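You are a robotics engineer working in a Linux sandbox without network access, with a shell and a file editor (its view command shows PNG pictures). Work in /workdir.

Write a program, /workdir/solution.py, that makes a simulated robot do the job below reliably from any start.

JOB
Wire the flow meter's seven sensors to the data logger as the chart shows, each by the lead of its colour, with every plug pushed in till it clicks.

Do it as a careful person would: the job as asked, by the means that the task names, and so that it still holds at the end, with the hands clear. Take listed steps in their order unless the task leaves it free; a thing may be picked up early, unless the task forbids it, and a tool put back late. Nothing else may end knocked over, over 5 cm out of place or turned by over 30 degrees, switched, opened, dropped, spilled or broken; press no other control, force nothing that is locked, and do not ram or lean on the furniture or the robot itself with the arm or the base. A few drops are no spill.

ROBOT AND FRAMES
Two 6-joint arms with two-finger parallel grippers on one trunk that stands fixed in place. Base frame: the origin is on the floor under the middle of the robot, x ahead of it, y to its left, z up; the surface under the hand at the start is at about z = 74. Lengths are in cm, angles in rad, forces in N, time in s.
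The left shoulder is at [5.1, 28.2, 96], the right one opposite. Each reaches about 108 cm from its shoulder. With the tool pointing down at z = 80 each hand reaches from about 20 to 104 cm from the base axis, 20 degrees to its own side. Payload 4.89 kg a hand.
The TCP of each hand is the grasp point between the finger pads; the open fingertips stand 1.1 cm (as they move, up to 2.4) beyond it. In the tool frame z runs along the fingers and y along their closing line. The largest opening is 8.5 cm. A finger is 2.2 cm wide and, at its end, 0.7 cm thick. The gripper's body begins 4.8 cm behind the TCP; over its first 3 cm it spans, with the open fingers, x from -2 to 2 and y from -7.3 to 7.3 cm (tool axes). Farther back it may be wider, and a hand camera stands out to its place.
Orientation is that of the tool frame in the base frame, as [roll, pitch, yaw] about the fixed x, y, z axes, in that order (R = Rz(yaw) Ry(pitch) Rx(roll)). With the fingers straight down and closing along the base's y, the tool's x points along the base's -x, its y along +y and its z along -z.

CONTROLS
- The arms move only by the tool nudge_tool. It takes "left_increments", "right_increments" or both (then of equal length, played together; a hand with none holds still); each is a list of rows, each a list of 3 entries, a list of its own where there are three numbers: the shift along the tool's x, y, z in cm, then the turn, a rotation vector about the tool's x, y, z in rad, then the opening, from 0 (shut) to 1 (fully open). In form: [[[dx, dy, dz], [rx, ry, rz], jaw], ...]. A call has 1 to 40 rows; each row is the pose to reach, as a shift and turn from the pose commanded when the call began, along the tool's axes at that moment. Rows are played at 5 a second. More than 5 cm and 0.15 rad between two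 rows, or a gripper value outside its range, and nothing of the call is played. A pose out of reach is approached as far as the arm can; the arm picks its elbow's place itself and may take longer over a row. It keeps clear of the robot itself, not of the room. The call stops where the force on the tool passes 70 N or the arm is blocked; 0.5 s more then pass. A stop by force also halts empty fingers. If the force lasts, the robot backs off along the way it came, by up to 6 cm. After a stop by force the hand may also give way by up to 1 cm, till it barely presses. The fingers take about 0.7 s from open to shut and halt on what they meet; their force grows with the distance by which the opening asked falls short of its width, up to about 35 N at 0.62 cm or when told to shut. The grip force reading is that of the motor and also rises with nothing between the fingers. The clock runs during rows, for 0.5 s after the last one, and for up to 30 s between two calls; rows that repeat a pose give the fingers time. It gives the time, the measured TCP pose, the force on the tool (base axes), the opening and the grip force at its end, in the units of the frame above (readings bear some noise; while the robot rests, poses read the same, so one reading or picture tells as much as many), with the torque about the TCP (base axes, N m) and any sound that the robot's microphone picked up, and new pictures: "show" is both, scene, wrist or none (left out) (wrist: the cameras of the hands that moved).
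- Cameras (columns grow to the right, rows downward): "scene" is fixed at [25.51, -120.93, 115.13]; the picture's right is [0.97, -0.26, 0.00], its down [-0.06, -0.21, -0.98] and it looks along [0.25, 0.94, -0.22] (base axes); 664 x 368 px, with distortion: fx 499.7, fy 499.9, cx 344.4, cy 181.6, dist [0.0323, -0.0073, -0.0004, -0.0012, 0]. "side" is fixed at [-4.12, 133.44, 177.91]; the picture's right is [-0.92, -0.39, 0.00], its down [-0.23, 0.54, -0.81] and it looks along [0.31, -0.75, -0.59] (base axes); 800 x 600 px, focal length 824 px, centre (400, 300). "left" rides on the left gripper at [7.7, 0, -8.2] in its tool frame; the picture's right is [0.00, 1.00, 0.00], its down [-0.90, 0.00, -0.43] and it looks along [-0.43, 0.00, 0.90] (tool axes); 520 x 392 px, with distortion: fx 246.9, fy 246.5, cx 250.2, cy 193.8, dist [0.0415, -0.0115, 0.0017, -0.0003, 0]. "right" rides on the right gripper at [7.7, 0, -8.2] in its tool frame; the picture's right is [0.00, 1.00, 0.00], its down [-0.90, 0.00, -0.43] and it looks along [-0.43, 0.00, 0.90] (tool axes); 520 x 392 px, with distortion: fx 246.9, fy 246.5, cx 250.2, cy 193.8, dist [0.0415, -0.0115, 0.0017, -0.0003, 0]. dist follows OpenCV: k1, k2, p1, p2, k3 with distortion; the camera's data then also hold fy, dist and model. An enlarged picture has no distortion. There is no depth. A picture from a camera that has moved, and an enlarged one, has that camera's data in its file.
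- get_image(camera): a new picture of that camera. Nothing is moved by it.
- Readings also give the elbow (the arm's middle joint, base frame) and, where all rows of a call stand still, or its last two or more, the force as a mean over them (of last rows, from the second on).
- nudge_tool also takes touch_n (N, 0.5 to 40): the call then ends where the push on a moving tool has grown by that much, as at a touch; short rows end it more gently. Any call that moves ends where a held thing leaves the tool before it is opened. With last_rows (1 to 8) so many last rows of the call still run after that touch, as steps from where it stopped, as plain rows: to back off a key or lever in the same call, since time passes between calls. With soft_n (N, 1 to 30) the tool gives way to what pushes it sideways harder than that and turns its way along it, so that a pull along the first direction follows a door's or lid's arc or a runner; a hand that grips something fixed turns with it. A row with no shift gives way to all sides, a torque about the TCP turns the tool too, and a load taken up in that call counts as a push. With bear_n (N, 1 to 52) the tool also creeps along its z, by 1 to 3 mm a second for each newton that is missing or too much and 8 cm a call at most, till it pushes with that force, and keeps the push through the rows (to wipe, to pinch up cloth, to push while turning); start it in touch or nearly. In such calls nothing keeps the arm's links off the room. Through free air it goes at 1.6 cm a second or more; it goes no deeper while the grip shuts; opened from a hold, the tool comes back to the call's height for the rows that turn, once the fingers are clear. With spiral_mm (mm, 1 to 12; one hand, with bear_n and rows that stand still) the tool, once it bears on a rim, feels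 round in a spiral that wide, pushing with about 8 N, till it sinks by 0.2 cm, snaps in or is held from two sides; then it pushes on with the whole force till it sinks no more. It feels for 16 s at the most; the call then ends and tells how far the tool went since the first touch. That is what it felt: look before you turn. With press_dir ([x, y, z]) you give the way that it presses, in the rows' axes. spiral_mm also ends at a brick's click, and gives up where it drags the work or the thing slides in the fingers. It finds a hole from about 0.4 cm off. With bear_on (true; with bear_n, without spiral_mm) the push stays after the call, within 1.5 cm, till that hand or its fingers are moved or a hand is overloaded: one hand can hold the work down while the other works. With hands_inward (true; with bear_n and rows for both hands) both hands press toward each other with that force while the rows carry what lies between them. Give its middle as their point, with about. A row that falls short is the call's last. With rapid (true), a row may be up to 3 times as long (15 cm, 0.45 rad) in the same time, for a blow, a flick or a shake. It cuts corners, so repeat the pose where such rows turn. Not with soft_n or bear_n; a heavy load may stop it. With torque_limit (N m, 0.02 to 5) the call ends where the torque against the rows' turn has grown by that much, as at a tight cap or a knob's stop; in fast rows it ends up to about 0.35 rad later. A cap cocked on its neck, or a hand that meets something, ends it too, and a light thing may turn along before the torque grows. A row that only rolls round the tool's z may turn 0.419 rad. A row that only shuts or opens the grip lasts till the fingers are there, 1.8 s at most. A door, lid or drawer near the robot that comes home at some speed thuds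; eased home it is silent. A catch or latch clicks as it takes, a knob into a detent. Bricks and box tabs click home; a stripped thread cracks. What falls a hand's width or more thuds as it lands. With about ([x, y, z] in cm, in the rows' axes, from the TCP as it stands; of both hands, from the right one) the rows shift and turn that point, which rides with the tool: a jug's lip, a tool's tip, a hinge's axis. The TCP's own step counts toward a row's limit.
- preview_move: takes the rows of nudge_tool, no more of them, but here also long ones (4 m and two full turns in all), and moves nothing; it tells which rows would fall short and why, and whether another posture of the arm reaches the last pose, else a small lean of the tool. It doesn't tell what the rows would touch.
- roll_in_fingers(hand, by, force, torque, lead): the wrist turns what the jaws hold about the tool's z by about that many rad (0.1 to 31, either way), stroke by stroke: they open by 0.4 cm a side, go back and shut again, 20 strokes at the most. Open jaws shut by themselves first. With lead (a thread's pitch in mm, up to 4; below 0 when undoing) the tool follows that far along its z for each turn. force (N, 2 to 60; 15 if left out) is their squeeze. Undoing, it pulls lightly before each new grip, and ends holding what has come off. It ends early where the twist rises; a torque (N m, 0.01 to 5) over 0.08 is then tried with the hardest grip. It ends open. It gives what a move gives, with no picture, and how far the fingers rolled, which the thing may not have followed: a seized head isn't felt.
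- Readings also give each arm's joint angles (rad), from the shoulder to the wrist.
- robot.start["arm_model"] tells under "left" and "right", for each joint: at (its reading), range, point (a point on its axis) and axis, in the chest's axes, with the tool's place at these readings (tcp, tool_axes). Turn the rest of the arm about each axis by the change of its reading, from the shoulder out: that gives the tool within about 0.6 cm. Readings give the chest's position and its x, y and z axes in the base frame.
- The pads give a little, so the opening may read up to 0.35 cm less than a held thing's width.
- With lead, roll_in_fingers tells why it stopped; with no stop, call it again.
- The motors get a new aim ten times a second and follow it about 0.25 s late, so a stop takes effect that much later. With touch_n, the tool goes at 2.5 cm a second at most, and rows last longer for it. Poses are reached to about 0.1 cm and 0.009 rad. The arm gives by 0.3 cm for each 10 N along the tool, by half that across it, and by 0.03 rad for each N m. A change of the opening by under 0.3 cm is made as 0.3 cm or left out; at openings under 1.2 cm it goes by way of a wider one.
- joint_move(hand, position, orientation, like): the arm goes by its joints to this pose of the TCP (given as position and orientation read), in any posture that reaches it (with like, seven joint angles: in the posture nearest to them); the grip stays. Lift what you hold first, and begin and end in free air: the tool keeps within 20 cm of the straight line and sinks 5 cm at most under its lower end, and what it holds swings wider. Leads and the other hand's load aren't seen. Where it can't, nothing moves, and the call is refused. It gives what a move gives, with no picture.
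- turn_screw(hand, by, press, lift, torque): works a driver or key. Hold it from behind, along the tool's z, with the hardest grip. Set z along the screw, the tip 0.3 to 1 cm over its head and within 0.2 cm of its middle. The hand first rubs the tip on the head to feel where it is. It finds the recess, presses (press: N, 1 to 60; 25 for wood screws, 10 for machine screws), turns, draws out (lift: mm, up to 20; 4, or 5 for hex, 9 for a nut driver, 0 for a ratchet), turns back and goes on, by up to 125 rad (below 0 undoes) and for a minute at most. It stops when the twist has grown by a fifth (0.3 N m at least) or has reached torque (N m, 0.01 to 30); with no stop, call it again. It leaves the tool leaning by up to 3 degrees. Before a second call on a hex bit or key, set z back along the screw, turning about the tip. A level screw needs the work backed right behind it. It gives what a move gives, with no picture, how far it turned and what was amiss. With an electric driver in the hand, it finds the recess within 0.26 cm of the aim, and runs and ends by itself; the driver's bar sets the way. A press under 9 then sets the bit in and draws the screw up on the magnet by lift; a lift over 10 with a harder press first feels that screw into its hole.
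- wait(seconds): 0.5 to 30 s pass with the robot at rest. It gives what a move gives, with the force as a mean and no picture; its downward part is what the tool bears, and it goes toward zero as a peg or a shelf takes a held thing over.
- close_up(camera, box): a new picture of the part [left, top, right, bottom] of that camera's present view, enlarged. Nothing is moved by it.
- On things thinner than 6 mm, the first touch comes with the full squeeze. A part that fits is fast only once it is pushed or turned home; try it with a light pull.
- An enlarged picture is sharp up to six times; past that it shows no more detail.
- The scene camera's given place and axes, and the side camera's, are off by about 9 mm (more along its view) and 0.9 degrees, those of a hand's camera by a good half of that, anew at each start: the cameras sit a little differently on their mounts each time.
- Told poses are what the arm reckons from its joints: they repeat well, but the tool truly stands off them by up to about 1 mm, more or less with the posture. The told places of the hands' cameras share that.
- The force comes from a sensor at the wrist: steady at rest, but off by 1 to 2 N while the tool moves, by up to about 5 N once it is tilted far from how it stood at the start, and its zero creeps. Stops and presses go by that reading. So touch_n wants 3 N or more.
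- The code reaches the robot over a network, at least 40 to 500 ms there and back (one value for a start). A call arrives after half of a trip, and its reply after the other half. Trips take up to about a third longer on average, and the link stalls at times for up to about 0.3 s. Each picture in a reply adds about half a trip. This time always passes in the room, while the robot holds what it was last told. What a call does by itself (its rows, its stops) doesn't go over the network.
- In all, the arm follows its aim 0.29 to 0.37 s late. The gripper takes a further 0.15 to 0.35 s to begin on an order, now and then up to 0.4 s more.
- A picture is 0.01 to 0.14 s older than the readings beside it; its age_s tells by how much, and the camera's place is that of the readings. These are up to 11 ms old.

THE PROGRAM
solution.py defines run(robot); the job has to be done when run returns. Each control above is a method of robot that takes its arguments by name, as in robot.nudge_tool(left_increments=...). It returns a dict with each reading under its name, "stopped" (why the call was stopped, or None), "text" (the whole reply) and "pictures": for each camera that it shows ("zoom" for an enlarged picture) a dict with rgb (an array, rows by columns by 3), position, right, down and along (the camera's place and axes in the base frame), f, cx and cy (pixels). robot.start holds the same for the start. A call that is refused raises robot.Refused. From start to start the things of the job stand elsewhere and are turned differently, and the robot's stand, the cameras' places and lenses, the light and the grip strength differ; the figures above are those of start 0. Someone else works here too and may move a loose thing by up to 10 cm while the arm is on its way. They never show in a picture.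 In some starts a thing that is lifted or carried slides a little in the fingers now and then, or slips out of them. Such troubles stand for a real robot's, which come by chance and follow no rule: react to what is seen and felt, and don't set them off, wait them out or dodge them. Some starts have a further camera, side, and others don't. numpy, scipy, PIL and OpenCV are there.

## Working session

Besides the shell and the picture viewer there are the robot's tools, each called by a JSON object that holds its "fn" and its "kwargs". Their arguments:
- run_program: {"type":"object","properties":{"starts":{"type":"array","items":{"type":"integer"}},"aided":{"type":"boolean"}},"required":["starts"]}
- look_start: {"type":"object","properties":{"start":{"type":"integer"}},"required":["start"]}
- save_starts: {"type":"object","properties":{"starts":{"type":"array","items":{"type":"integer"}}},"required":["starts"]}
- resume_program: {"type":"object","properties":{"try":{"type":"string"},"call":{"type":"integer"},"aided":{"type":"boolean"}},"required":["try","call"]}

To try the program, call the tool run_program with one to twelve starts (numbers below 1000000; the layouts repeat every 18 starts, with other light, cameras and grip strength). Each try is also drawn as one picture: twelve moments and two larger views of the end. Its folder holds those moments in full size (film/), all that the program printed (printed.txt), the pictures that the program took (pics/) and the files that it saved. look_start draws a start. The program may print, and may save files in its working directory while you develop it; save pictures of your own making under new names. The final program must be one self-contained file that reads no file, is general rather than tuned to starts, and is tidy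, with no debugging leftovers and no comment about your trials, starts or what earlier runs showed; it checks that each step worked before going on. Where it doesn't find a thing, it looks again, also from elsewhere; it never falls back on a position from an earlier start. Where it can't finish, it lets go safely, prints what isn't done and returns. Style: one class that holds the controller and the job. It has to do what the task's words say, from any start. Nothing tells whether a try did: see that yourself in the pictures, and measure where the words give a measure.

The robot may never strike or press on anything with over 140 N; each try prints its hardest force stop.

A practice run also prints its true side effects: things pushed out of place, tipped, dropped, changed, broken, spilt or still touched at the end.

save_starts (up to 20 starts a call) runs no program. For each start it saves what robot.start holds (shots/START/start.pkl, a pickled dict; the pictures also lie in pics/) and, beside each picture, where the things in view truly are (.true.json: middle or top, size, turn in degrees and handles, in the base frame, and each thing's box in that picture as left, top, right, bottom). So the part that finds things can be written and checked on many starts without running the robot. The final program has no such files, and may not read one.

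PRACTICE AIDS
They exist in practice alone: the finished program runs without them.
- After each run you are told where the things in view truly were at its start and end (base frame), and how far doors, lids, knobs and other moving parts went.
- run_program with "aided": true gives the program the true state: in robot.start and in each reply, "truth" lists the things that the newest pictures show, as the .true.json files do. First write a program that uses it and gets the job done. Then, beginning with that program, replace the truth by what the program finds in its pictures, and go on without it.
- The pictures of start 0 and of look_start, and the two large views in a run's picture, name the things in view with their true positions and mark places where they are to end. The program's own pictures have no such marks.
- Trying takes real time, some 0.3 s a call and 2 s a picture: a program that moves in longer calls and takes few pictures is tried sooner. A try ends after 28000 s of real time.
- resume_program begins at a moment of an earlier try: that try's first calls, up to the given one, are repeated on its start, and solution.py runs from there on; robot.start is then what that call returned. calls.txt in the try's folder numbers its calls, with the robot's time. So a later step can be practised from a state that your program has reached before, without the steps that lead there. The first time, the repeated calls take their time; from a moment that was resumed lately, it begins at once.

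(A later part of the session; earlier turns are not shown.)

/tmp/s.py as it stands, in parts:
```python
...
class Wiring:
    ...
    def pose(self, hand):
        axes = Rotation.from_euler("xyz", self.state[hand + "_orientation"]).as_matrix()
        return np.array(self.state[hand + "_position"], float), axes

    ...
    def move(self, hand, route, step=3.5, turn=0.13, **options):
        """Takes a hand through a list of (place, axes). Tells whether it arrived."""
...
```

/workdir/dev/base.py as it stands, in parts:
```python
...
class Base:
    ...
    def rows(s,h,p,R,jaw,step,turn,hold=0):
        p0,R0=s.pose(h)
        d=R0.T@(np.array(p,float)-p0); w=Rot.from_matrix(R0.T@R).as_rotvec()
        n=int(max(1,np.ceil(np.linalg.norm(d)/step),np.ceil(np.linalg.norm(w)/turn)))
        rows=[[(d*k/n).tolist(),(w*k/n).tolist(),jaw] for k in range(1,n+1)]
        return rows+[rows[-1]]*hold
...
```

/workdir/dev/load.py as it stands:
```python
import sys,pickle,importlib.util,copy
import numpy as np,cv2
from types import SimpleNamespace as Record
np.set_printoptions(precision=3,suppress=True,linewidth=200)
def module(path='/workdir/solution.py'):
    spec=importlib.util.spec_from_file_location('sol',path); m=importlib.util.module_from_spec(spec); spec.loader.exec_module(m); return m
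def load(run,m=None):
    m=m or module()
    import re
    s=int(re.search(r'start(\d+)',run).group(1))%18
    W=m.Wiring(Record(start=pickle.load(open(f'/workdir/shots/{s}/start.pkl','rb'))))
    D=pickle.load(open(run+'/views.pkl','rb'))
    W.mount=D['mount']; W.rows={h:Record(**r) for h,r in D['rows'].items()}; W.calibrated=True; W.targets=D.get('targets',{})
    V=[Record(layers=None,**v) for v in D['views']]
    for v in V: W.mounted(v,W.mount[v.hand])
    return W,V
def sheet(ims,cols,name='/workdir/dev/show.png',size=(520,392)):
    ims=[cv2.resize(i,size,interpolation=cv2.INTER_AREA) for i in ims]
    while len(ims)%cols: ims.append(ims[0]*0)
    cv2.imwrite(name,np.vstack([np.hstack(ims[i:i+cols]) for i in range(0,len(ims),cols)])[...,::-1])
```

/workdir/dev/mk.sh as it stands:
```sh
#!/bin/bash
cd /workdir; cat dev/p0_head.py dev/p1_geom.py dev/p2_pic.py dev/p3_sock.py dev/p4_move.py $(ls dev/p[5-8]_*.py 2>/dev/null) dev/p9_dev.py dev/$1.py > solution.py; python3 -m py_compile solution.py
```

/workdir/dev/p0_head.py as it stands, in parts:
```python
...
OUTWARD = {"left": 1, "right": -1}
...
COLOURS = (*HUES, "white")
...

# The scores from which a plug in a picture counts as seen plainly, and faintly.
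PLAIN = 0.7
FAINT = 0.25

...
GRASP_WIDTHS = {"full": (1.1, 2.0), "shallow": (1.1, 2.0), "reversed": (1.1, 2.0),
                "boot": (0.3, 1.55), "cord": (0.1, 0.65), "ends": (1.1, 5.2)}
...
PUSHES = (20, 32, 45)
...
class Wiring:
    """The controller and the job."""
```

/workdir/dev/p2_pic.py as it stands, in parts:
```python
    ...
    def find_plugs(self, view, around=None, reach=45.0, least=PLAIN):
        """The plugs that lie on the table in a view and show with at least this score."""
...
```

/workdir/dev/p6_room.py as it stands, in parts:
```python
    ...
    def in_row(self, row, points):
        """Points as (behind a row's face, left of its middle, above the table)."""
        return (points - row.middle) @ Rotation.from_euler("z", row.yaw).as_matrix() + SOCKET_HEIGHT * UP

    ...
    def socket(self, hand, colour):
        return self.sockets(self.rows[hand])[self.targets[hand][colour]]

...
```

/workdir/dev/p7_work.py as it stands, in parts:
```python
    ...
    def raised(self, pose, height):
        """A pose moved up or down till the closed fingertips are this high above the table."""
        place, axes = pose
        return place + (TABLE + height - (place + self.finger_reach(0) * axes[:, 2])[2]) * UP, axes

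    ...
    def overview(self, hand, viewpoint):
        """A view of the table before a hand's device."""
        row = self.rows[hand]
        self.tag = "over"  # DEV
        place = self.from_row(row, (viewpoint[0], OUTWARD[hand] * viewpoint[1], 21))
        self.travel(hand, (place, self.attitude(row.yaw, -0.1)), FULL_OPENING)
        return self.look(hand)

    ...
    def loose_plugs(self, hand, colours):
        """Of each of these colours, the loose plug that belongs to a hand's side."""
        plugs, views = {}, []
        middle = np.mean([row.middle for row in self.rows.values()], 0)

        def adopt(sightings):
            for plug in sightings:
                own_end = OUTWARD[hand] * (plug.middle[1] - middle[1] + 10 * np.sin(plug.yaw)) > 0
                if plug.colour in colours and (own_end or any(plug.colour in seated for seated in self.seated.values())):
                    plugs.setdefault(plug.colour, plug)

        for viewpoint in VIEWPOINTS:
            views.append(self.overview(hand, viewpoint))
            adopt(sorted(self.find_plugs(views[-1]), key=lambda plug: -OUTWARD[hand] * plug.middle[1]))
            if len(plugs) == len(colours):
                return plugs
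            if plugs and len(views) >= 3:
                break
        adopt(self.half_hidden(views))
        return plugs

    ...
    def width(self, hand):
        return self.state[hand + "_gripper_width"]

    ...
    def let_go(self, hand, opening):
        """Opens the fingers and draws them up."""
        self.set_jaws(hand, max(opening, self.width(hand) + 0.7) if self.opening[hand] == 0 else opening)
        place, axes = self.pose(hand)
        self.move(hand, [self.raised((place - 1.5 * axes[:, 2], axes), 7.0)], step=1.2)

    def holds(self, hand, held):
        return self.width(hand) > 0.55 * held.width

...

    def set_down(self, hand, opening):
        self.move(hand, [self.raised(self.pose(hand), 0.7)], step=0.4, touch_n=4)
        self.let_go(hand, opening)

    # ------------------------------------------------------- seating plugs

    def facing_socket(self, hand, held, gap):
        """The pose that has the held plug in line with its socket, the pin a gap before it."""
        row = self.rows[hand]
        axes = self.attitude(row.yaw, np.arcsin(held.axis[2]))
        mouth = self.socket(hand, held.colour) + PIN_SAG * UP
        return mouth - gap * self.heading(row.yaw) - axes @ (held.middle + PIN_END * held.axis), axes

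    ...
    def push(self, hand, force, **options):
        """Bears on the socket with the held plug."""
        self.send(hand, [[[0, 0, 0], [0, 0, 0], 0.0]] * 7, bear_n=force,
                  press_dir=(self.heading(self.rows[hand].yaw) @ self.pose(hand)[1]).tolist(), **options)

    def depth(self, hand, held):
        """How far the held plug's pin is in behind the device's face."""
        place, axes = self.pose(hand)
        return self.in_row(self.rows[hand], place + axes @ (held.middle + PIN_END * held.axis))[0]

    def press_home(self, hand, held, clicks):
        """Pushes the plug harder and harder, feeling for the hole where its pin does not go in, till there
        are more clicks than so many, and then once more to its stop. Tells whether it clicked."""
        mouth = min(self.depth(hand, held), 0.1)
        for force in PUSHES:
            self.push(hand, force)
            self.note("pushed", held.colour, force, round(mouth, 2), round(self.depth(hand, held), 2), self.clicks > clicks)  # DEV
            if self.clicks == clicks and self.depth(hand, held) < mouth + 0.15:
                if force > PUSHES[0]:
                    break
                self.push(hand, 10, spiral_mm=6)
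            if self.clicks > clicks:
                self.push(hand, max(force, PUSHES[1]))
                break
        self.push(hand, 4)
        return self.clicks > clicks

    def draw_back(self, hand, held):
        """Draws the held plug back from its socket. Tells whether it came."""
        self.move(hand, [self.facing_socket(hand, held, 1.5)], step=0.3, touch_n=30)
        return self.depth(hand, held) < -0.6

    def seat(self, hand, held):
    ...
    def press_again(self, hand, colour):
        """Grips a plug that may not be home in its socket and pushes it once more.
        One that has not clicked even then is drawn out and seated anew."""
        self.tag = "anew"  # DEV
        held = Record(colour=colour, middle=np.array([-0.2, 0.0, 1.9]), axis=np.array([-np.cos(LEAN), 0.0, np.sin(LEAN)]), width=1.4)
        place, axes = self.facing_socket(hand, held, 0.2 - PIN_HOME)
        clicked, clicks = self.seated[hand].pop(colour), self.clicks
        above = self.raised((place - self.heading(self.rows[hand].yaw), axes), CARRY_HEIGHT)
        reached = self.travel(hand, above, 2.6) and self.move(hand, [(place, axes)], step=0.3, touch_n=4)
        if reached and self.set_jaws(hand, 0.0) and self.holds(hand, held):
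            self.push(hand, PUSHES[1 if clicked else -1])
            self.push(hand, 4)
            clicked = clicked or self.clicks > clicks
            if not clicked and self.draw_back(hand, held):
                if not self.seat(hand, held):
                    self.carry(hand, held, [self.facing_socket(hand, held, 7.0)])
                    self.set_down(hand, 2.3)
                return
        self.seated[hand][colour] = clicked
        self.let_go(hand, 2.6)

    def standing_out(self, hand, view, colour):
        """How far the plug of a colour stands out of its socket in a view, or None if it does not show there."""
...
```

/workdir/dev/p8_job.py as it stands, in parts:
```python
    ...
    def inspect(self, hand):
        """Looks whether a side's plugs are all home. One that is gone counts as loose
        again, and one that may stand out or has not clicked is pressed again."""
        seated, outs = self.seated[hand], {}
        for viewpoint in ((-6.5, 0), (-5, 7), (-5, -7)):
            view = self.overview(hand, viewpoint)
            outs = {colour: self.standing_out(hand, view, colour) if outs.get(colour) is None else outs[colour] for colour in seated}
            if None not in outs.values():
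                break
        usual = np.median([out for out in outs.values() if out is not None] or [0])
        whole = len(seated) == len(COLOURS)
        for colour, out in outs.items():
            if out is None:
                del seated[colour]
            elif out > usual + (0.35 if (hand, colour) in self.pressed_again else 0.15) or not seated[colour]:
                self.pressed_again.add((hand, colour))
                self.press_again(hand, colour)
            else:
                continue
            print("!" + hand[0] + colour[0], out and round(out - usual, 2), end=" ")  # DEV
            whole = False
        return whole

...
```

```bash
cd /workdir/runs; grep "^#" 018_start68/trace.txt | grep -E "plugs|take" | head -32 | cut -c1-230; echo; grep "^#" 020_start83/trace.txt | grep -E "plugs right|take" | tail -22 | cut -c1-230
```

```text
# 36.5 plugs left [('y', [-1.0, 24.5], 1.6), ('p', [-19.5, 16.1], 1.6), ('w', [-9.8, 15.9], 1.8), ('b', [-3.2, 12.6], 1.6), ('r', [-21.0, 9.6], 1.6), ('g', [-14.5, 9.1], 1.5), ('o', [-11.7, 6.6], 1.3)]
# 42.0 take orange [] ('full', 1.0, 0.0)
# 80.5 plugs left [('y', [-1.0, 24.5], 1.6), ('p', [-19.6, 16.1], 1.6), ('w', [-9.8, 15.9], 1.8), ('b', [-3.2, 12.6], 1.6), ('r', [-21.0, 9.6], 1.6), ('g', [-14.5, 8.9], 1.5)]
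# 94.5 take purple [] ('full', 0.01, 0.0)
# 123.2 plugs left [('y', [-1.0, 24.5], 1.6), ('w', [-9.8, 15.9], 1.8), ('b', [-3.2, 12.6], 1.6), ('r', [-21.0, 9.6], 1.6), ('g', [-14.5, 9.0], 1.5), ('p', [-19.9, 2.2], 1.6)]
# 131.7 take purple [] None
# 135.4 plugs left [('y', [-1.0, 24.5], 1.6), ('w', [-9.8, 15.9], 1.8), ('b', [-3.2, 12.6], 1.6), ('r', [-21.0, 9.6], 1.6), ('g', [-14.5, 8.9], 1.5), ('p', [-19.8, 2.2], 1.6)]
# 141.3 take white [] ('full', 0.69, 0.0)
# 181.4 plugs left [('y', [-1.0, 24.5], 1.6), ('b', [-3.2, 12.6], 1.6), ('r', [-21.0, 9.6], 1.6), ('g', [-14.5, 8.9], 1.5), ('p', [-19.8, 2.2], 1.6)]
# 189.8 take purple [] None
# 193.3 plugs left [('y', [-1.0, 24.5], 1.6), ('b', [-3.2, 12.6], 1.6), ('r', [-21.0, 9.6], 1.6), ('g', [-14.5, 8.9], 1.5), ('p', [-19.8, 2.2], 1.6)]
# 201.7 take purple [] None
# 205.4 plugs left [('y', [-1.0, 24.5], 1.6), ('b', [-3.2, 12.6], 1.6), ('r', [-21.0, 9.6], 1.6), ('g', [-14.5, 8.9], 1.5), ('p', [-19.8, 2.3], 1.6)]
# 213.6 take purple [] None
# 217.3 plugs left [('y', [-1.1, 24.5], 1.6), ('b', [-3.2, 12.6], 1.6), ('r', [-21.1, 9.5], 1.6), ('g', [-14.5, 8.9], 1.5), ('p', [-19.9, 2.2], 1.6)]
# 226.1 take purple ['green', 'blue', 'yellow', 'red'] None
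# 229.8 plugs left [('y', [-1.0, 24.5], 1.6), ('b', [-3.2, 12.6], 1.6), ('r', [-21.0, 9.6], 1.6), ('g', [-14.5, 8.9], 1.5), ('p', [-19.8, 2.2], 1.6)]
# 238.4 take purple ['green', 'blue', 'yellow', 'red'] None
# 242.4 plugs left [('y', [-1.1, 24.5], 1.6), ('b', [-3.2, 12.6], 1.6), ('r', [-21.1, 9.6], 1.6), ('g', [-14.5, 8.9], 1.5), ('p', [-19.8, 2.2], 1.6)]
# 247.7 take green [] ('full', 1.18, 0.0)
# 284.8 plugs left [('y', [-1.0, 24.5], 1.6), ('b', [-3.2, 12.6], 1.6), ('r', [-21.0, 9.6], 1.6), ('p', [-19.8, 2.2], 1.6)]
# 288.6 take blue [] ('ends', 4.1, 0.0)
# 305.8 plugs left [('y', [-1.0, 24.5], 1.6), ('b', [-6.5, 12.4], 1.6), ('r', [-21.0, 9.6], 1.6), ('p', [-19.8, 2.2], 1.6)]
# 311.2 take blue [] ('full', 0.98, 0.0)
# 342.2 plugs left [('y', [-1.0, 24.5], 1.6), ('r', [-21.0, 9.6], 1.6), ('p', [-19.8, 2.2], 1.6)]
# 347.8 take red [] ('full', 1.64, 0.0)
# 384.9 plugs left [('y', [-1.0, 24.4], 1.6), ('p', [-19.8, 2.3], 1.6)]
# 390.0 take yellow [] ('full', 1.43, 0.0)
# 425.3 plugs left [('p', [-19.8, 2.2], 1.6)]
# 430.4 take purple [] ('full', 1.74, 0.0)
# 473.2 plugs right [('p', [-18.9, -24.5], -1.6), ('o', [-6.6, -19.4], -1.6), ('g', [-16.1, -15.6], -1.5), ('w', [-3.5, -13.0], -1.4), ('b', [-1.6, -12.5], -1.6), ('r', [-20.5, -4.4], -1.9), ('y', [-0.7, -0.9], -1.7)]
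# 479.5 take red [] ('shallow', 2.04, 0.0)

# 443.6 plugs right [('p', [-17.9, -24.3], -1.4), ('o', [-8.8, -19.1], -1.8), ('g', [-11.9, -17.0], -1.4), ('w', [-6.6, -14.3], -1.7), ('b', [-10.2, -6.6], -1.8), ('r', [-21.4, -3.7], -1.8), ('y', [-1.0, -2.9], -1.8)]
# 450.2 take blue [] 1.63 ('full', 0.39, 0.0, 2.2)
# 491.5 plugs right [('p', [-17.9, -24.3], -1.4), ('o', [-8.8, -19.0], -1.8), ('g', [-11.9, -16.9], -1.4), ('w', [-6.6, -14.2], -1.7), ('r', [-21.4, -3.6], -1.8), ('y', [-1.0, -2.8], -1.8)]
# 498.1 take red [] 1.68 ('shallow', 2.29, 0.0, 2.2)
# 540.5 plugs right [('p', [-17.9, -24.3], -1.4), ('o', [-8.8, -19.0], -1.8), ('g', [-11.9, -16.9], -1.4), ('w', [-6.6, -14.4], -1.7), ('y', [-1.0, -2.8], -1.8)]
# 547.0 take white [] 1.44 ('shallow', 2.0, 0.0, 2.2)
# 583.9 plugs right [('p', [-17.9, -24.3], -1.4), ('o', [-8.8, -19.0], -1.8), ('g', [-11.9, -16.9], -1.4), ('y', [-1.0, -2.8], -1.8)]
# 590.7 take yellow [] 1.6 ('ends', 5.23, 0.0, 5.0)
# 603.9 plugs right [('p', [-17.9, -24.3], -1.4), ('o', [-8.8, -19.0], -1.8), ('g', [-11.9, -16.9], -1.4), ('y', [-0.9, -3.4], -1.7)]
# 610.5 take yellow [] 1.79 ('ends', 8.23, 0.0, 5.0)
# 623.5 plugs right [('p', [-17.9, -24.3], -1.4), ('o', [-8.8, -19.0], -1.8), ('g', [-12.0, -16.8], -1.4), ('y', [-0.7, -3.4], -1.6)]
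# 630.5 take yellow [] 1.84 ('ends', 11.34, 0.0, 5.0)
# 650.3 plugs right [('p', [-17.9, -24.3], -1.4), ('o', [-8.8, -19.1], -1.8), ('g', [-12.0, -16.8], -1.4), ('y', [-10.7, -1.7], -1.9)]
# 656.3 take yellow [] 1.59 ('full', 0.89, 0.0, 2.2)
# 691.0 plugs right [('o', [9.7, -41.8], -0.4), ('p', [-17.9, -24.3], -1.4), ('g', [-12.0, -16.7], -1.4)]
# 696.4 take orange [] None None
# 701.3 plugs right [('p', [-17.9, -24.3], -1.4), ('o', [-8.8, -19.0], -1.8), ('g', [-12.0, -16.7], -1.4)]
# 707.2 take orange [] 1.62 ('full', 0.8, 0.0, 2.2)
# 744.4 plugs right [('p', [-17.9, -24.3], -1.4), ('g', [-12.0, -16.7], -1.4)]
# 749.4 take green [] 1.56 ('full', 0.94, 0.0, 2.2)
# 787.2 plugs right [('p', [-17.9, -24.2], -1.4)]
# 792.2 take purple [] 1.46 ('full', 0.74, 0.0, 2.2)
```

```bash
cd /workdir/dev; cat ov.py; cat fake.py; ls ../runs/020_start96 ../runs/020_start96/film
```

```text
from load import *
# ov.py run_start[:tag[:indices]] ...
ims=[]
for a in sys.argv[2:]:
    r,tag,idx=(a.split(':')+['',''])[:3]
    W,V=load(f'/workdir/runs/{r}')
    O=[v for v in V if v.tag in (tag or 'over').split('+')]
    if idx.startswith('t'):
        lo,hi=map(float,idx[1:].split('-')); O=[v for v in O if lo<=v.time<=hi]
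    elif idx: O=[O[int(k)] for k in idx.split(',')]
    for v in O:
        im=v.rgb[::-1,::-1].copy(); cv2.putText(im,f'{r[9:]} {v.tag} t{v.time:.0f}',(5,20),0,0.6,(255,255,0),2); ims.append(im)
n=int(sys.argv[1]); w=min(520,1760//n)
sheet(ims,n,size=(w,w*392//520))
# dry run of the control flow against recorded pictures, to catch plain errors
from load import *
import os,random,sys
from scipy.spatial.transform import Rotation as R
m=module(); run=sys.argv[1]; W,V=load('/workdir/runs/'+run,m); random.seed(int(sys.argv[2]) if len(sys.argv)>2 else 0)
os.makedirs('/tmp/fake',exist_ok=True); os.chdir('/tmp/fake')
class Fake:
    class Refused(Exception): pass
    def __init__(s): s.start=W.robot.start; s.s=dict(s.start); s.s.pop('pictures'); s.s['stopped']=None; s.n=0
    def nudge_tool(s,**k):
        s.s=dict(s.s); s.s['heard']=None; s.s['time_s']+=1; s.n+=1
        for h in m.HANDS:
            rows=k.get(h+'_increments')
            if not rows: continue
            assert 1<=len(rows)<=40
            prev=np.zeros(3); 
            for r in rows: assert np.linalg.norm(np.array(r[0])-prev)<=5 and 0<=r[2]<=1; prev=np.array(r[0])
            A=R.from_euler('xyz',s.s[h+'_orientation']); p=np.array(s.s[h+'_position'])+A.apply(rows[-1][0])
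            if k.get('bear_n',0)>15 and random.random()<0.7: p=p+A.apply(k['press_dir'])*0.3; s.s['heard']='snap' if random.random()<0.7 else None
            s.s[h+'_position']=list(p); s.s[h+'_orientation']=list((A*R.from_rotvec(rows[-1][1])).as_euler('xyz'))
            w=s.s[h+'_gripper_width']
            s.s[h+'_gripper_width']=rows[-1][2]*8.5 if rows[-1][2]>0 else {5.0:3.0,1.5:0.35,1.6:0.8,2.2:1.4,2.6:1.4}.get(round(w,1),w)
        return s.s
    def pic(s,h,zoom):
        p=np.array(s.s[h+'_position']); A=R.from_euler('xyz',s.s[h+'_orientation']).as_matrix()
        v=min((v for v in V if v.hand==h and (v.focal[0]>300)==zoom),key=lambda v:np.linalg.norm(v.pose[0]-p)+10*np.abs(v.pose[1]-A).sum()+random.random())
        return dict(rgb=v.rgb,position=v.told_place,right=v.told_axes[:,0],down=v.told_axes[:,1],along=v.told_axes[:,2],f=v.focal[0],fy=v.focal[1],cx=v.centre[0],cy=v.centre[1],dist=v.dist)
    def get_image(s,camera): return dict(pictures={camera:s.pic(camera,False)})
    def close_up(s,camera,box): return dict(pictures={'zoom':s.pic(camera,True)})
    def wait(s,seconds): return s.s
f=Fake(); m.run(f); print(f.n)
../runs/020_start96:
calls.txt
film
film.png
pics
printed.txt
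solution.py
trace.txt
views.pkl

../runs/020_start96/film:
00_0s.png
01_42s.png
02_74s.png
03_126s.png
04_189s.png
05_273s.png
06_346s.png
07_483s.png
08_672s.png
09_885s.png
10_985s.png
11_1144s.png
```

```bash
cd /workdir/dev; python3 ov.py 3 020_start83:over+hover:t688-703; grep -E "^(over|hover) r (69|70)" ../runs/020_start83/trace.txt | cut -c1-200; cat load.py
```

```text
over r 691.0 [78.84, -22.48, 95.02] [3.135, -0.094, -3.14] F [1.0, 1.0, -1.1] w 8.53 0.0   
hover r 696.4 [96.53, -56.2, 82.36] [-3.138, 0.168, 2.789] F [0.8, 0.9, -0.3] w 2.21 0.1   
over r 701.3 [78.95, -22.36, 94.97] [-3.138, -0.101, 3.14] F [0.0, 0.3, -1.2] w 8.53 0.0   
hover r 707.2 [78.73, -33.1, 82.41] [3.14, 0.168, 1.391] F [0.2, 0.4, 0.0] w 2.18 0.0   
import sys,pickle,importlib.util,copy
import numpy as np,cv2
from types import SimpleNamespace as Record
np.set_printoptions(precision=3,suppress=True,linewidth=200)
def module(path='/workdir/solution.py'):
    spec=importlib.util.spec_from_file_location('sol',path); m=importlib.util.module_from_spec(spec); spec.loader.exec_module(m); return m
def load(run,m=None):
    m=m or module()
    import re
    s=int(re.search(r'start(\d+)',run).group(1))%18
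    W=m.Wiring(Record(start=pickle.load(open(f'/workdir/shots/{s}/start.pkl','rb'))))
    D=pickle.load(open(run+'/views.pkl','rb'))
    W.mount=D['mount']; W.rows={h:Record(**r) for h,r in D['rows'].items()}; W.calibrated=True; W.targets=D.get('targets',{})
    V=[Record(layers=None,**v) for v in D['views']]
    for v in V: W.mounted(v,W.mount[v.hand])
    return W,V
def sheet(ims,cols,name='/workdir/dev/show.png',size=(520,392)):
    ims=[cv2.resize(i,size,interpolation=cv2.INTER_AREA) for i in ims]
    while len(ims)%cols: ims.append(ims[0]*0)
    cv2.imwrite(name,np.vstack([np.hstack(ims[i:i+cols]) for i in range(0,len(ims),cols)])[...,::-1])
```

View /workdir/dev/show.png

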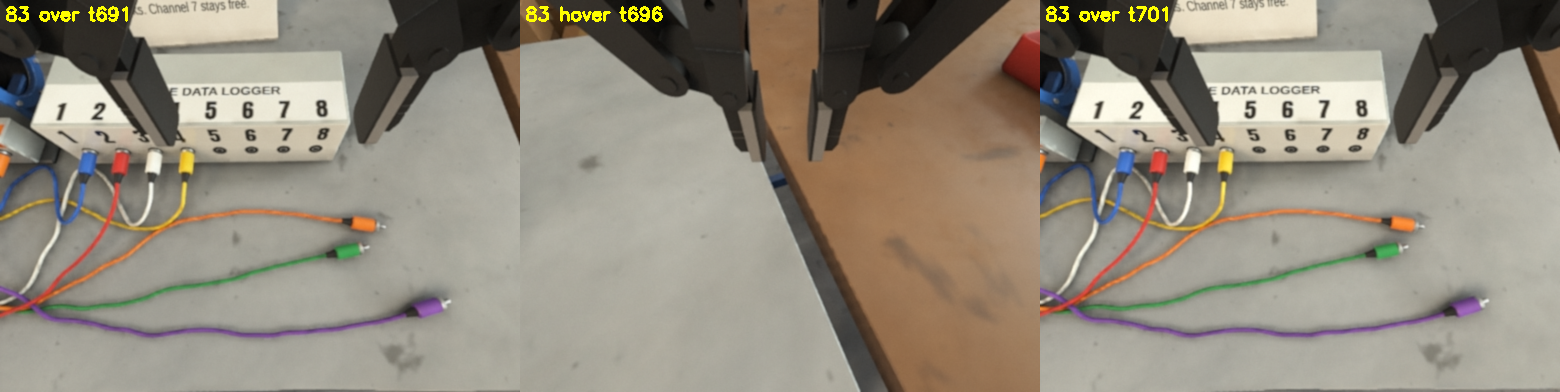

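View /workdir/runs/020_start96/film.png

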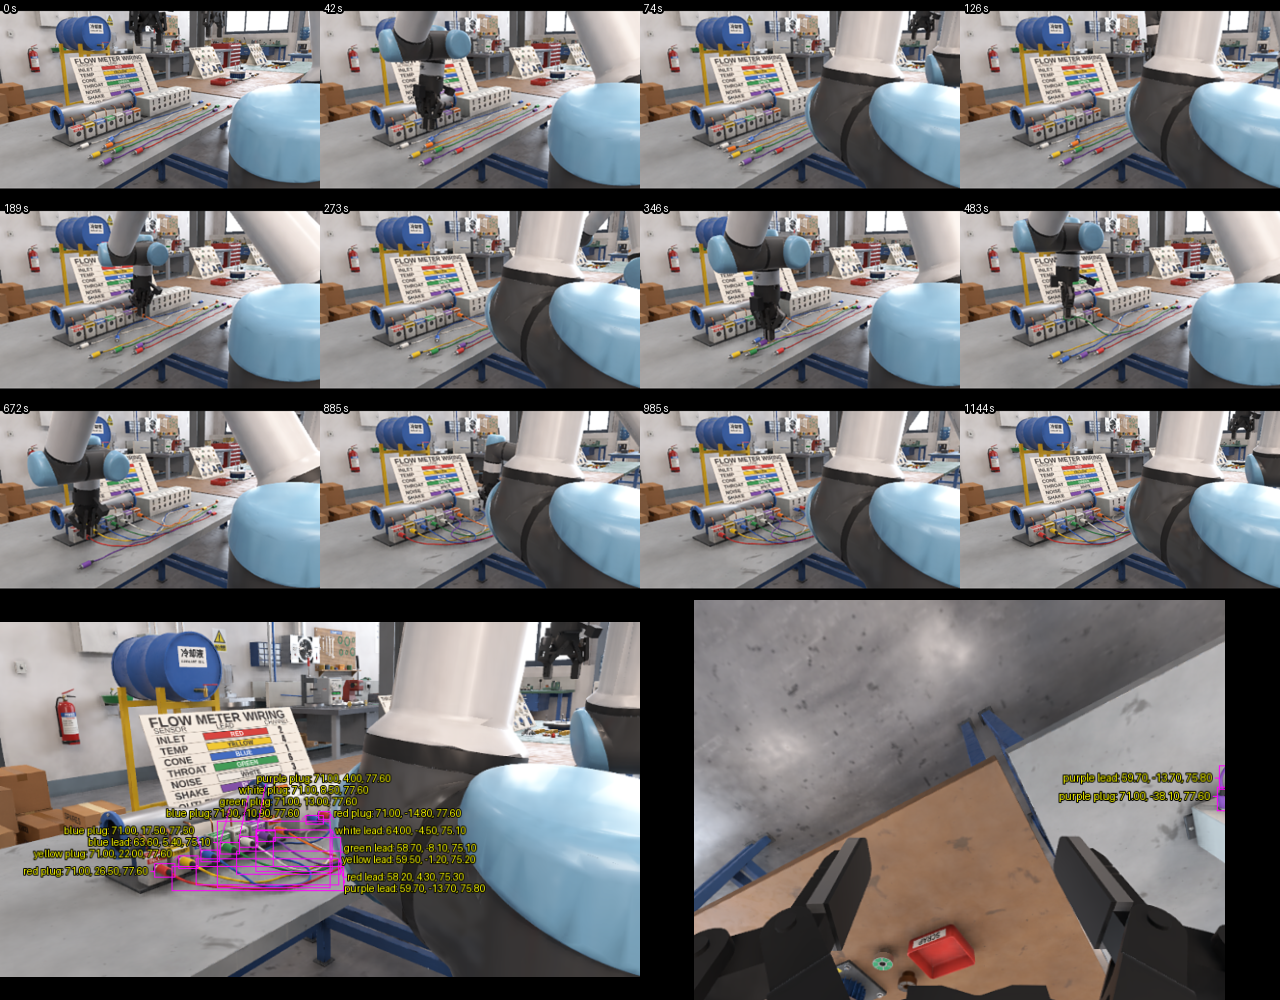

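```bash
cd /workdir/dev; mkdir -p old5; cp p*.py old5/; cat > t40.py <<'E'
from load import *
import glob
# scores of the sightings in overviews where a colour shows twice on the own side
for run in sorted(glob.glob('/workdir/runs/020_*')):
    W,V=load(run)
    mid=np.mean([r.middle for r in W.rows.values()],0)
    for v in [v for v in V if v.tag=='over']:
        W.seated=v.seated; s=1 if v.hand=='left' else -1
        P=[p for p in W.find_plugs(v) if s*(p.middle[1]-mid[1]+10*np.sin(p.yaw))>0 or any(p.colour in x for x in v.seated.values())]
        P=[p for p in P if p.colour not in v.seated[v.hand]]
        for c in set(p.colour for p in P):
            Q=[p for p in P if p.colour==c]
            if len(Q)>1 or Q[0].score<1.0: print(run[-8:],v.time,v.hand[0],c,[(W.in_row(W.rows[v.hand],p.middle)[:2].round(1).tolist(),round(float(p.score),2)) for p in Q],flush=True)
        v.layers=None
E
timeout 560 python3 t40.py
```

```text
_start83 418.5 r yellow [([-1.0, -2.8], 1.46), ([-1.0, 0.8], 0.73)]
_start83 491.5 r yellow [([-1.0, -2.8], 1.49), ([-0.9, 0.8], 0.74)]
_start83 540.5 r yellow [([-1.0, -2.8], 1.47), ([-0.9, 0.8], 0.74)]
_start83 583.9 r yellow [([-1.0, -2.8], 1.5), ([-0.9, 0.8], 0.79)]
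_start83 691.0 r orange [([-8.8, -19.1], 1.61), ([9.7, -41.8], 1.02)]
_start86 36.2 l white [([-9.7, 16.0], 0.95)]
_start87 39.3 l orange [([-10.6, 4.6], 0.97)]
_start88 227.9 l red [([-25.0, -0.9], 1.54), ([-28.5, 0.2], 0.99)]
_start89 523.6 r blue [([0.9, -18.8], 0.98)]
_start89 565.5 r blue [([0.9, -18.8], 0.97)]
_start89 608.8 r blue [([0.9, -18.8], 0.99)]
_start98 123.2 l purple [([-17.5, 1.9], 0.91)]
_start98 670.9 r white [([-2.4, -10.9], 0.99)]
_start98 775.7 r white [([-7.7, -10.6], 0.86)]
```

```bash
cd /workdir/dev; python3 - <<'E'
def sub(f,a,b):
    s=open(f).read(); assert s.count(a)==1,(f,a,s.count(a)); open(f,'w').write(s.replace(a,b))
sub('p0_head.py','''# The scores from which a plug in a picture counts as seen plainly, and faintly.
PLAIN = 0.7
''','''# The scores from which a plug in a picture counts as seen beyond doubt, plainly, and faintly.
SURE = 1.2
PLAIN = 0.7
''')
sub('p7_work.py','''            adopt(sorted(self.find_plugs(views[-1]), key=lambda plug: -OUTWARD[hand] * plug.middle[1]))
''','''            sightings = self.find_plugs(views[-1])
            adopt(sorted(sightings, key=lambda plug: (plug.score < SURE, -OUTWARD[hand] * plug.middle[1])))
''')
sub('p7_work.py','''    def set_down(self, hand, opening):
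        self.move(hand, [self.raised(self.pose(hand), 0.7)], step=0.4, touch_n=4)
        self.let_go(hand, opening)
''','''    def set_down(self, hand, opening):
        """Lowers to the table what the fingers still hold, and lets go."""
        if self.width(hand) > GRASP_WIDTHS["cord"][0]:
            self.move(hand, [self.raised(self.pose(hand), 0.7)], step=0.3, touch_n=4)
        self.let_go(hand, opening)
''')
sub('p7_work.py','''            if self.clicks > clicks:
                self.push(hand, max(force, PUSHES[1]))
                break
        self.push(hand, 4)
''','''            if not self.holds(hand, held):
                break
            if self.clicks > clicks:
                self.push(hand, max(force, PUSHES[1]))
                break
        if self.holds(hand, held):
            self.push(hand, 4)
''')
sub('p7_work.py','''            if self.clicks == clicks and self.depth(hand, held) < mouth + 0.15:
''','''            if self.clicks == clicks and self.holds(hand, held) and self.depth(hand, held) < mouth + 0.15:
''')
sub('p7_work.py','''        """Draws the held plug back from its socket. Tells whether it came."""
        self.move(hand, [self.facing_socket(hand, held, 1.5)], step=0.3, touch_n=30)
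        return self.depth(hand, held) < -0.6
''','''        """Draws the held plug back from its socket. Tells whether the hand came free of the socket."""
        self.move(hand, [self.facing_socket(hand, held, 1.5)], step=0.3, touch_n=30)
        return self.depth(hand, held) < -0.6 or not self.holds(hand, held)
''')
sub('p7_work.py','''        self.seated[hand][colour] = clicked
        self.let_go(hand, 2.6)
''','''        if clicked or self.holds(hand, held):
            self.seated[hand][colour] = clicked
        self.let_go(hand, 2.6)
''')
sub('p8_job.py','''        seated, outs = self.seated[hand], {}
        for viewpoint in ((-6.5, 0), (-5, 7), (-5, -7)):
            view = self.overview(hand, viewpoint)
            outs = {colour: self.standing_out(hand, view, colour) if outs.get(colour) is None else outs[colour] for colour in seated}
            if None not in outs.values():
                break
        usual = np.median([out for out in outs.values() if out is not None] or [0])
        whole = len(seated) == len(COLOURS)
        for colour, out in outs.items():
            if out is None:
                del seated[colour]
            elif out > usual + (0.35 if (hand, colour) in self.pressed_again else 0.15) or not seated[colour]:
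                self.pressed_again.add((hand, colour))
''','''        seated, outs = self.seated[hand], dict.fromkeys(COLOURS)
        for viewpoint in ((-6.5, 0), (-5, 7), (-5, -7)):
            view = self.overview(hand, viewpoint)
            outs.update({colour: self.standing_out(hand, view, colour) for colour in COLOURS if outs[colour] is None})
            if None not in outs.values():
                break
        usual = np.median([out for out in outs.values() if out is not None] or [0])
        whole = True
        for colour, out in outs.items():
            leeway = 0.35 if (hand, colour) in self.pressed_again else 0.15
            if out is None:
                seated.pop(colour, None)
            elif not seated.get(colour) or out > usual + leeway:
                self.pressed_again.add((hand, colour))
''')
sub('p7_work.py','''self.seated[hand].pop(colour), self.clicks''','''self.seated[hand].pop(colour, False), self.clicks''')
E
cat > strip.py <<'E'
import re
parts='p0_head p1_geom p2_pic p3_sock p4_move p5_read p6_hold p6_room p7_work p8_job'.split()
text=''.join(open(f'/workdir/dev/{p}.py').read() for p in parts)
text=''.join(l for l in text.splitlines(True) if not l.rstrip().endswith('# DEV'))
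open('/workdir/dev/final.py','w').write(text.rstrip('\n')+'\n\n\ndef run(robot):\n    Wiring(robot).run()\n')
E
python3 strip.py; python3 -m py_compile final.py; awk 'length>120' final.py | wc -l; awk 'length>120 {print FILENAME":"FNR": "$0}' p[0-8]*.py | grep -v "# DEV$"; python3 -m pyflakes final.py 2>&1 | head
```

```text
47
p2_pic.py:140:             return self.sample(view, layers[layer], self.grid(middle, self.heading(yaw), self.heading(yaw + np.pi / 2), along, aside))
p2_pic.py:143:         spill = around(colour, (-1, 0, 1), (-1.9, -1.6, 1.6, 1.9)).mean() + around("dark", (-2.6, -2.2, -1.8), (-1.2, 1.2)).mean(1).min()
p2_pic.py:166:             peaks = (weight == cv2.dilate(weight, np.ones((11, 11)))) & (fill > 0.65 * least) & (cv2.blur(flat, (33, 33)) < 0.45)
p2_pic.py:175:                 match = np.array([self.plug_match(view, evidence, start, self.heading(turn)).sum() if shade > 0.2 else -9
p2_pic.py:215:                 places.append((k * step - BOOT[0][0], np.append(part[:, :2].mean(0), TABLE), np.arctan2(*(part[-1] - part[0])[1::-1] * -1)))
p3_sock.py:73:             beliefs = [p[:3] / 0.5, p[3:6] / 0.01, [(p[8] - TABLE - SOCKET_HEIGHT) / 0.05, (p[10] - ROWS[hand][1]) / 0.01]]
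p5_read.py:40:         return np.array([self.glyph(self.face_patch(view, grey, row, socket, 1.5, 1.2, 4.6)) for socket in self.sockets(row)])
p5_read.py:51:             mask = cv2.morphologyEx(np.uint8(tint & (saturation > palest) & (saturation * value > 0.13)), cv2.MORPH_OPEN, np.ones((2, 2)))
p5_read.py:58:                 if length > 35 and 4 < length / max(height, 1) < 20 and cv2.contourArea(contour) > 0.55 * length * height:
p5_read.py:79:         if homography is None or np.abs(cv2.perspectiveTransform(places[None], homography) - pixels).mean() > 0.08 * spacing:
p5_read.py:81:         cell = self.grid(np.zeros(2), np.array([1.0, 0]), np.array([0, 1.0]), np.arange(1.08, 1.4, 0.004), np.arange(-0.46, 0.46, 0.014))
p6_hold.py:35:             return (pivot + poses[:, :3] @ ways)[:, None] + (points.reshape(-1, 3) - (BOOT[1][0], 0, 0)) @ turned.transpose(0, 2, 1)
p6_hold.py:39:             poses = start + np.stack(np.meshgrid(*[np.linspace(-reach, reach, count) for reach, count in spans]), -1).reshape(-1, 5)
p6_hold.py:49:             strength = np.maximum(self.contrast(np.gradient(self.sample(eye, image, lines), axis=1), senses[:, None]), 0)
p6_room.py:44:         wide = np.interp(heights, steps, (half + 0.7, half + 0.9, half + 2.05, min(half + 4.05, 7.3), min(6.1 + 0.3 * half, 7.3), 6.4))
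p6_room.py:46:         rim = np.vstack([self.corners((-1, 1), np.linspace(-1, 1, 41), (1,)), self.corners(np.linspace(-1, 1, 11), (-1, 1), (1,))])
p6_room.py:73:         discs = [np.column_stack([(other.middle + np.outer(along, self.heading(other.yaw)))[:, :2], radii]) for other in plug.others]
p6_room.py:79:             points = self.grid(self.socket(view.hand, colour), -self.heading(yaw), self.heading(yaw + np.pi / 2), out, aside)
p6_room.py:81:             blobs, _ = ndimage.label((self.sample(view, layers[colour] * layers["seen"], points) > 0.6) & self.in_sight(view, points))
p6_room.py:96:     def grasp(self, kind, point, bearing, cost=0.0, turn=0.0, lean=0.0, roll=0.0, gap=0.1, opening=2.2, behind=0.0, back=0.0):
p6_room.py:123:                     yield self.grasp("reversed", middle, yaw, 3.5 + 4 * abs(skew) + 2 * lean + back + 4 * across, np.pi + skew,
p6_room.py:134:                     yield self.grasp("cord", point, bearing, cost + 3 * abs(roll), turn, roll=roll, gap=-0.1 - abs(roll) / 2,
p6_room.py:140:                         yield self.grasp("ends", middle, yaw, 3.7 + 4 * abs(skew) + 4 * lean + back + 4 * across, turn + skew,
p6_room.py:149:             grasp.cost += 12 * self.crowding(grasp, obstacles) + 3 * max(0, grasp.twist - 2.4) + 3 * shunned.count(grasp.kind)
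p6_room.py:151:             if grasp.twist < MOST_TWIST and self.clearance(grasp.pose, grasp.opening) > (0.12 if grasp.kind == "ends" else 0.3):
p6_room.py:175:         spots = self.from_row(row, self.corners(np.arange(-19, -5.9, 0.5), left + side * np.arange(outward, max(14.1, outward + 6)), (PLUG_RADIUS,)))
p6_room.py:183:             stretch = sum(max(0, np.linalg.norm(spot - anchor) - max(50, np.linalg.norm(plug.middle - anchor) - 1)) for anchor in anchors)
p6_room.py:184:             return 100 * crowd + 2 * stretch + 0.1 * np.linalg.norm(spot - plug.middle) + 3 * sum(self.covers(hand, c, spot) for c in before)
p6_room.py:188:             if all(self.clearance(self.grasp("full", spot, bearing, lean=LEAN).pose, 2.2) > 1.0 for bearing in (yaw, sprung_back)):
p7_work.py:34:                        and np.linalg.norm(other.middle - plug.middle) < 0.8 and abs(self.wrap(other.yaw - plug.yaw)) < 0.5)
p7_work.py:46:                 if plug.colour in colours and (own_end or any(plug.colour in seated for seated in self.seated.values())):
p7_work.py:61:         """A plug as a new view shows it, or None. Where it is half hidden but still in its place, the earlier sighting holds."""
p7_work.py:63:         fresh = min((p for p in seen if p.colour == plug.colour), key=lambda p: np.linalg.norm(p.middle - plug.middle), default=None)
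p7_work.py:65:             barrel, _ = self.plug_match(view, self.plug_evidence(view, plug.colour), plug.middle, self.heading(plug.yaw))
p7_work.py:78:             if grasp is None or not self.travel(hand, self.raised(grasp.pose, 6.0 + 1.4 * max(0, grasp.behind - 1)), grasp.opening):
p7_work.py:84:             if grasp and np.linalg.norm(grasp.pose[0] - planned.pose[0]) < 1.5 and abs(self.wrap(grasp.yaw - planned.yaw)) < 0.4:
p7_work.py:109:                 return Record(colour=colour, middle=middle, axis=axis / np.linalg.norm(axis), grasp=grasp, width=self.width(hand))
p7_work.py:142:         return [(place + 0.1 * away + UP, axes), self.raised((place + 0.5 * away, axes), height), self.raised((place + away, axes), height)]
p7_work.py:248:         held = Record(colour=colour, middle=np.array([-0.2, 0.0, 1.9]), axis=np.array([-np.cos(LEAN), 0.0, np.sin(LEAN)]), width=1.4)
p8_job.py:15:             self.move(hand, [(np.array([middle[0] + ahead, middle[1] + aside * OUTWARD[hand], TABLE + 21]), self.attitude(0, 0.5))])
p8_job.py:51:         middles = [plug.middle - LEAD_LENGTH / 2 * self.heading(plug.yaw) for view in self.first_view.values() for plug in self.find_plugs(view)]
p8_job.py:58:         self.targets["left"] = views and next(filter(None, map(self.read_labels, (views[2], views[0], views[1], views[3]))), None)
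p8_job.py:67:             return [other for other in plugs.values() if other is not plug and self.covers(hand, plug.colour, other.middle)
p8_job.py:72:             return (0.5 * grasp.cost if grasp else 50) + 6 * len(covered(plug)) + 1.5 * waiting.index(plug.colour) + len(tried[plug.colour]) ** 2 / 4
p8_job.py:103:         """Has the other hand draw a lead along by its far plug, so that its slack pushes no other lead off the table."""
p8_job.py:115:         while waiting := [colour for colour in order if colour not in self.seated[hand] and len(tried[colour]) < MOST_TRIES]:
p8_job.py:123:             before = [] if straight else [colour for colour in waiting if colour != plug.colour and self.covers(hand, colour, plug.middle)]
python3.13: No module named pyflakes
```

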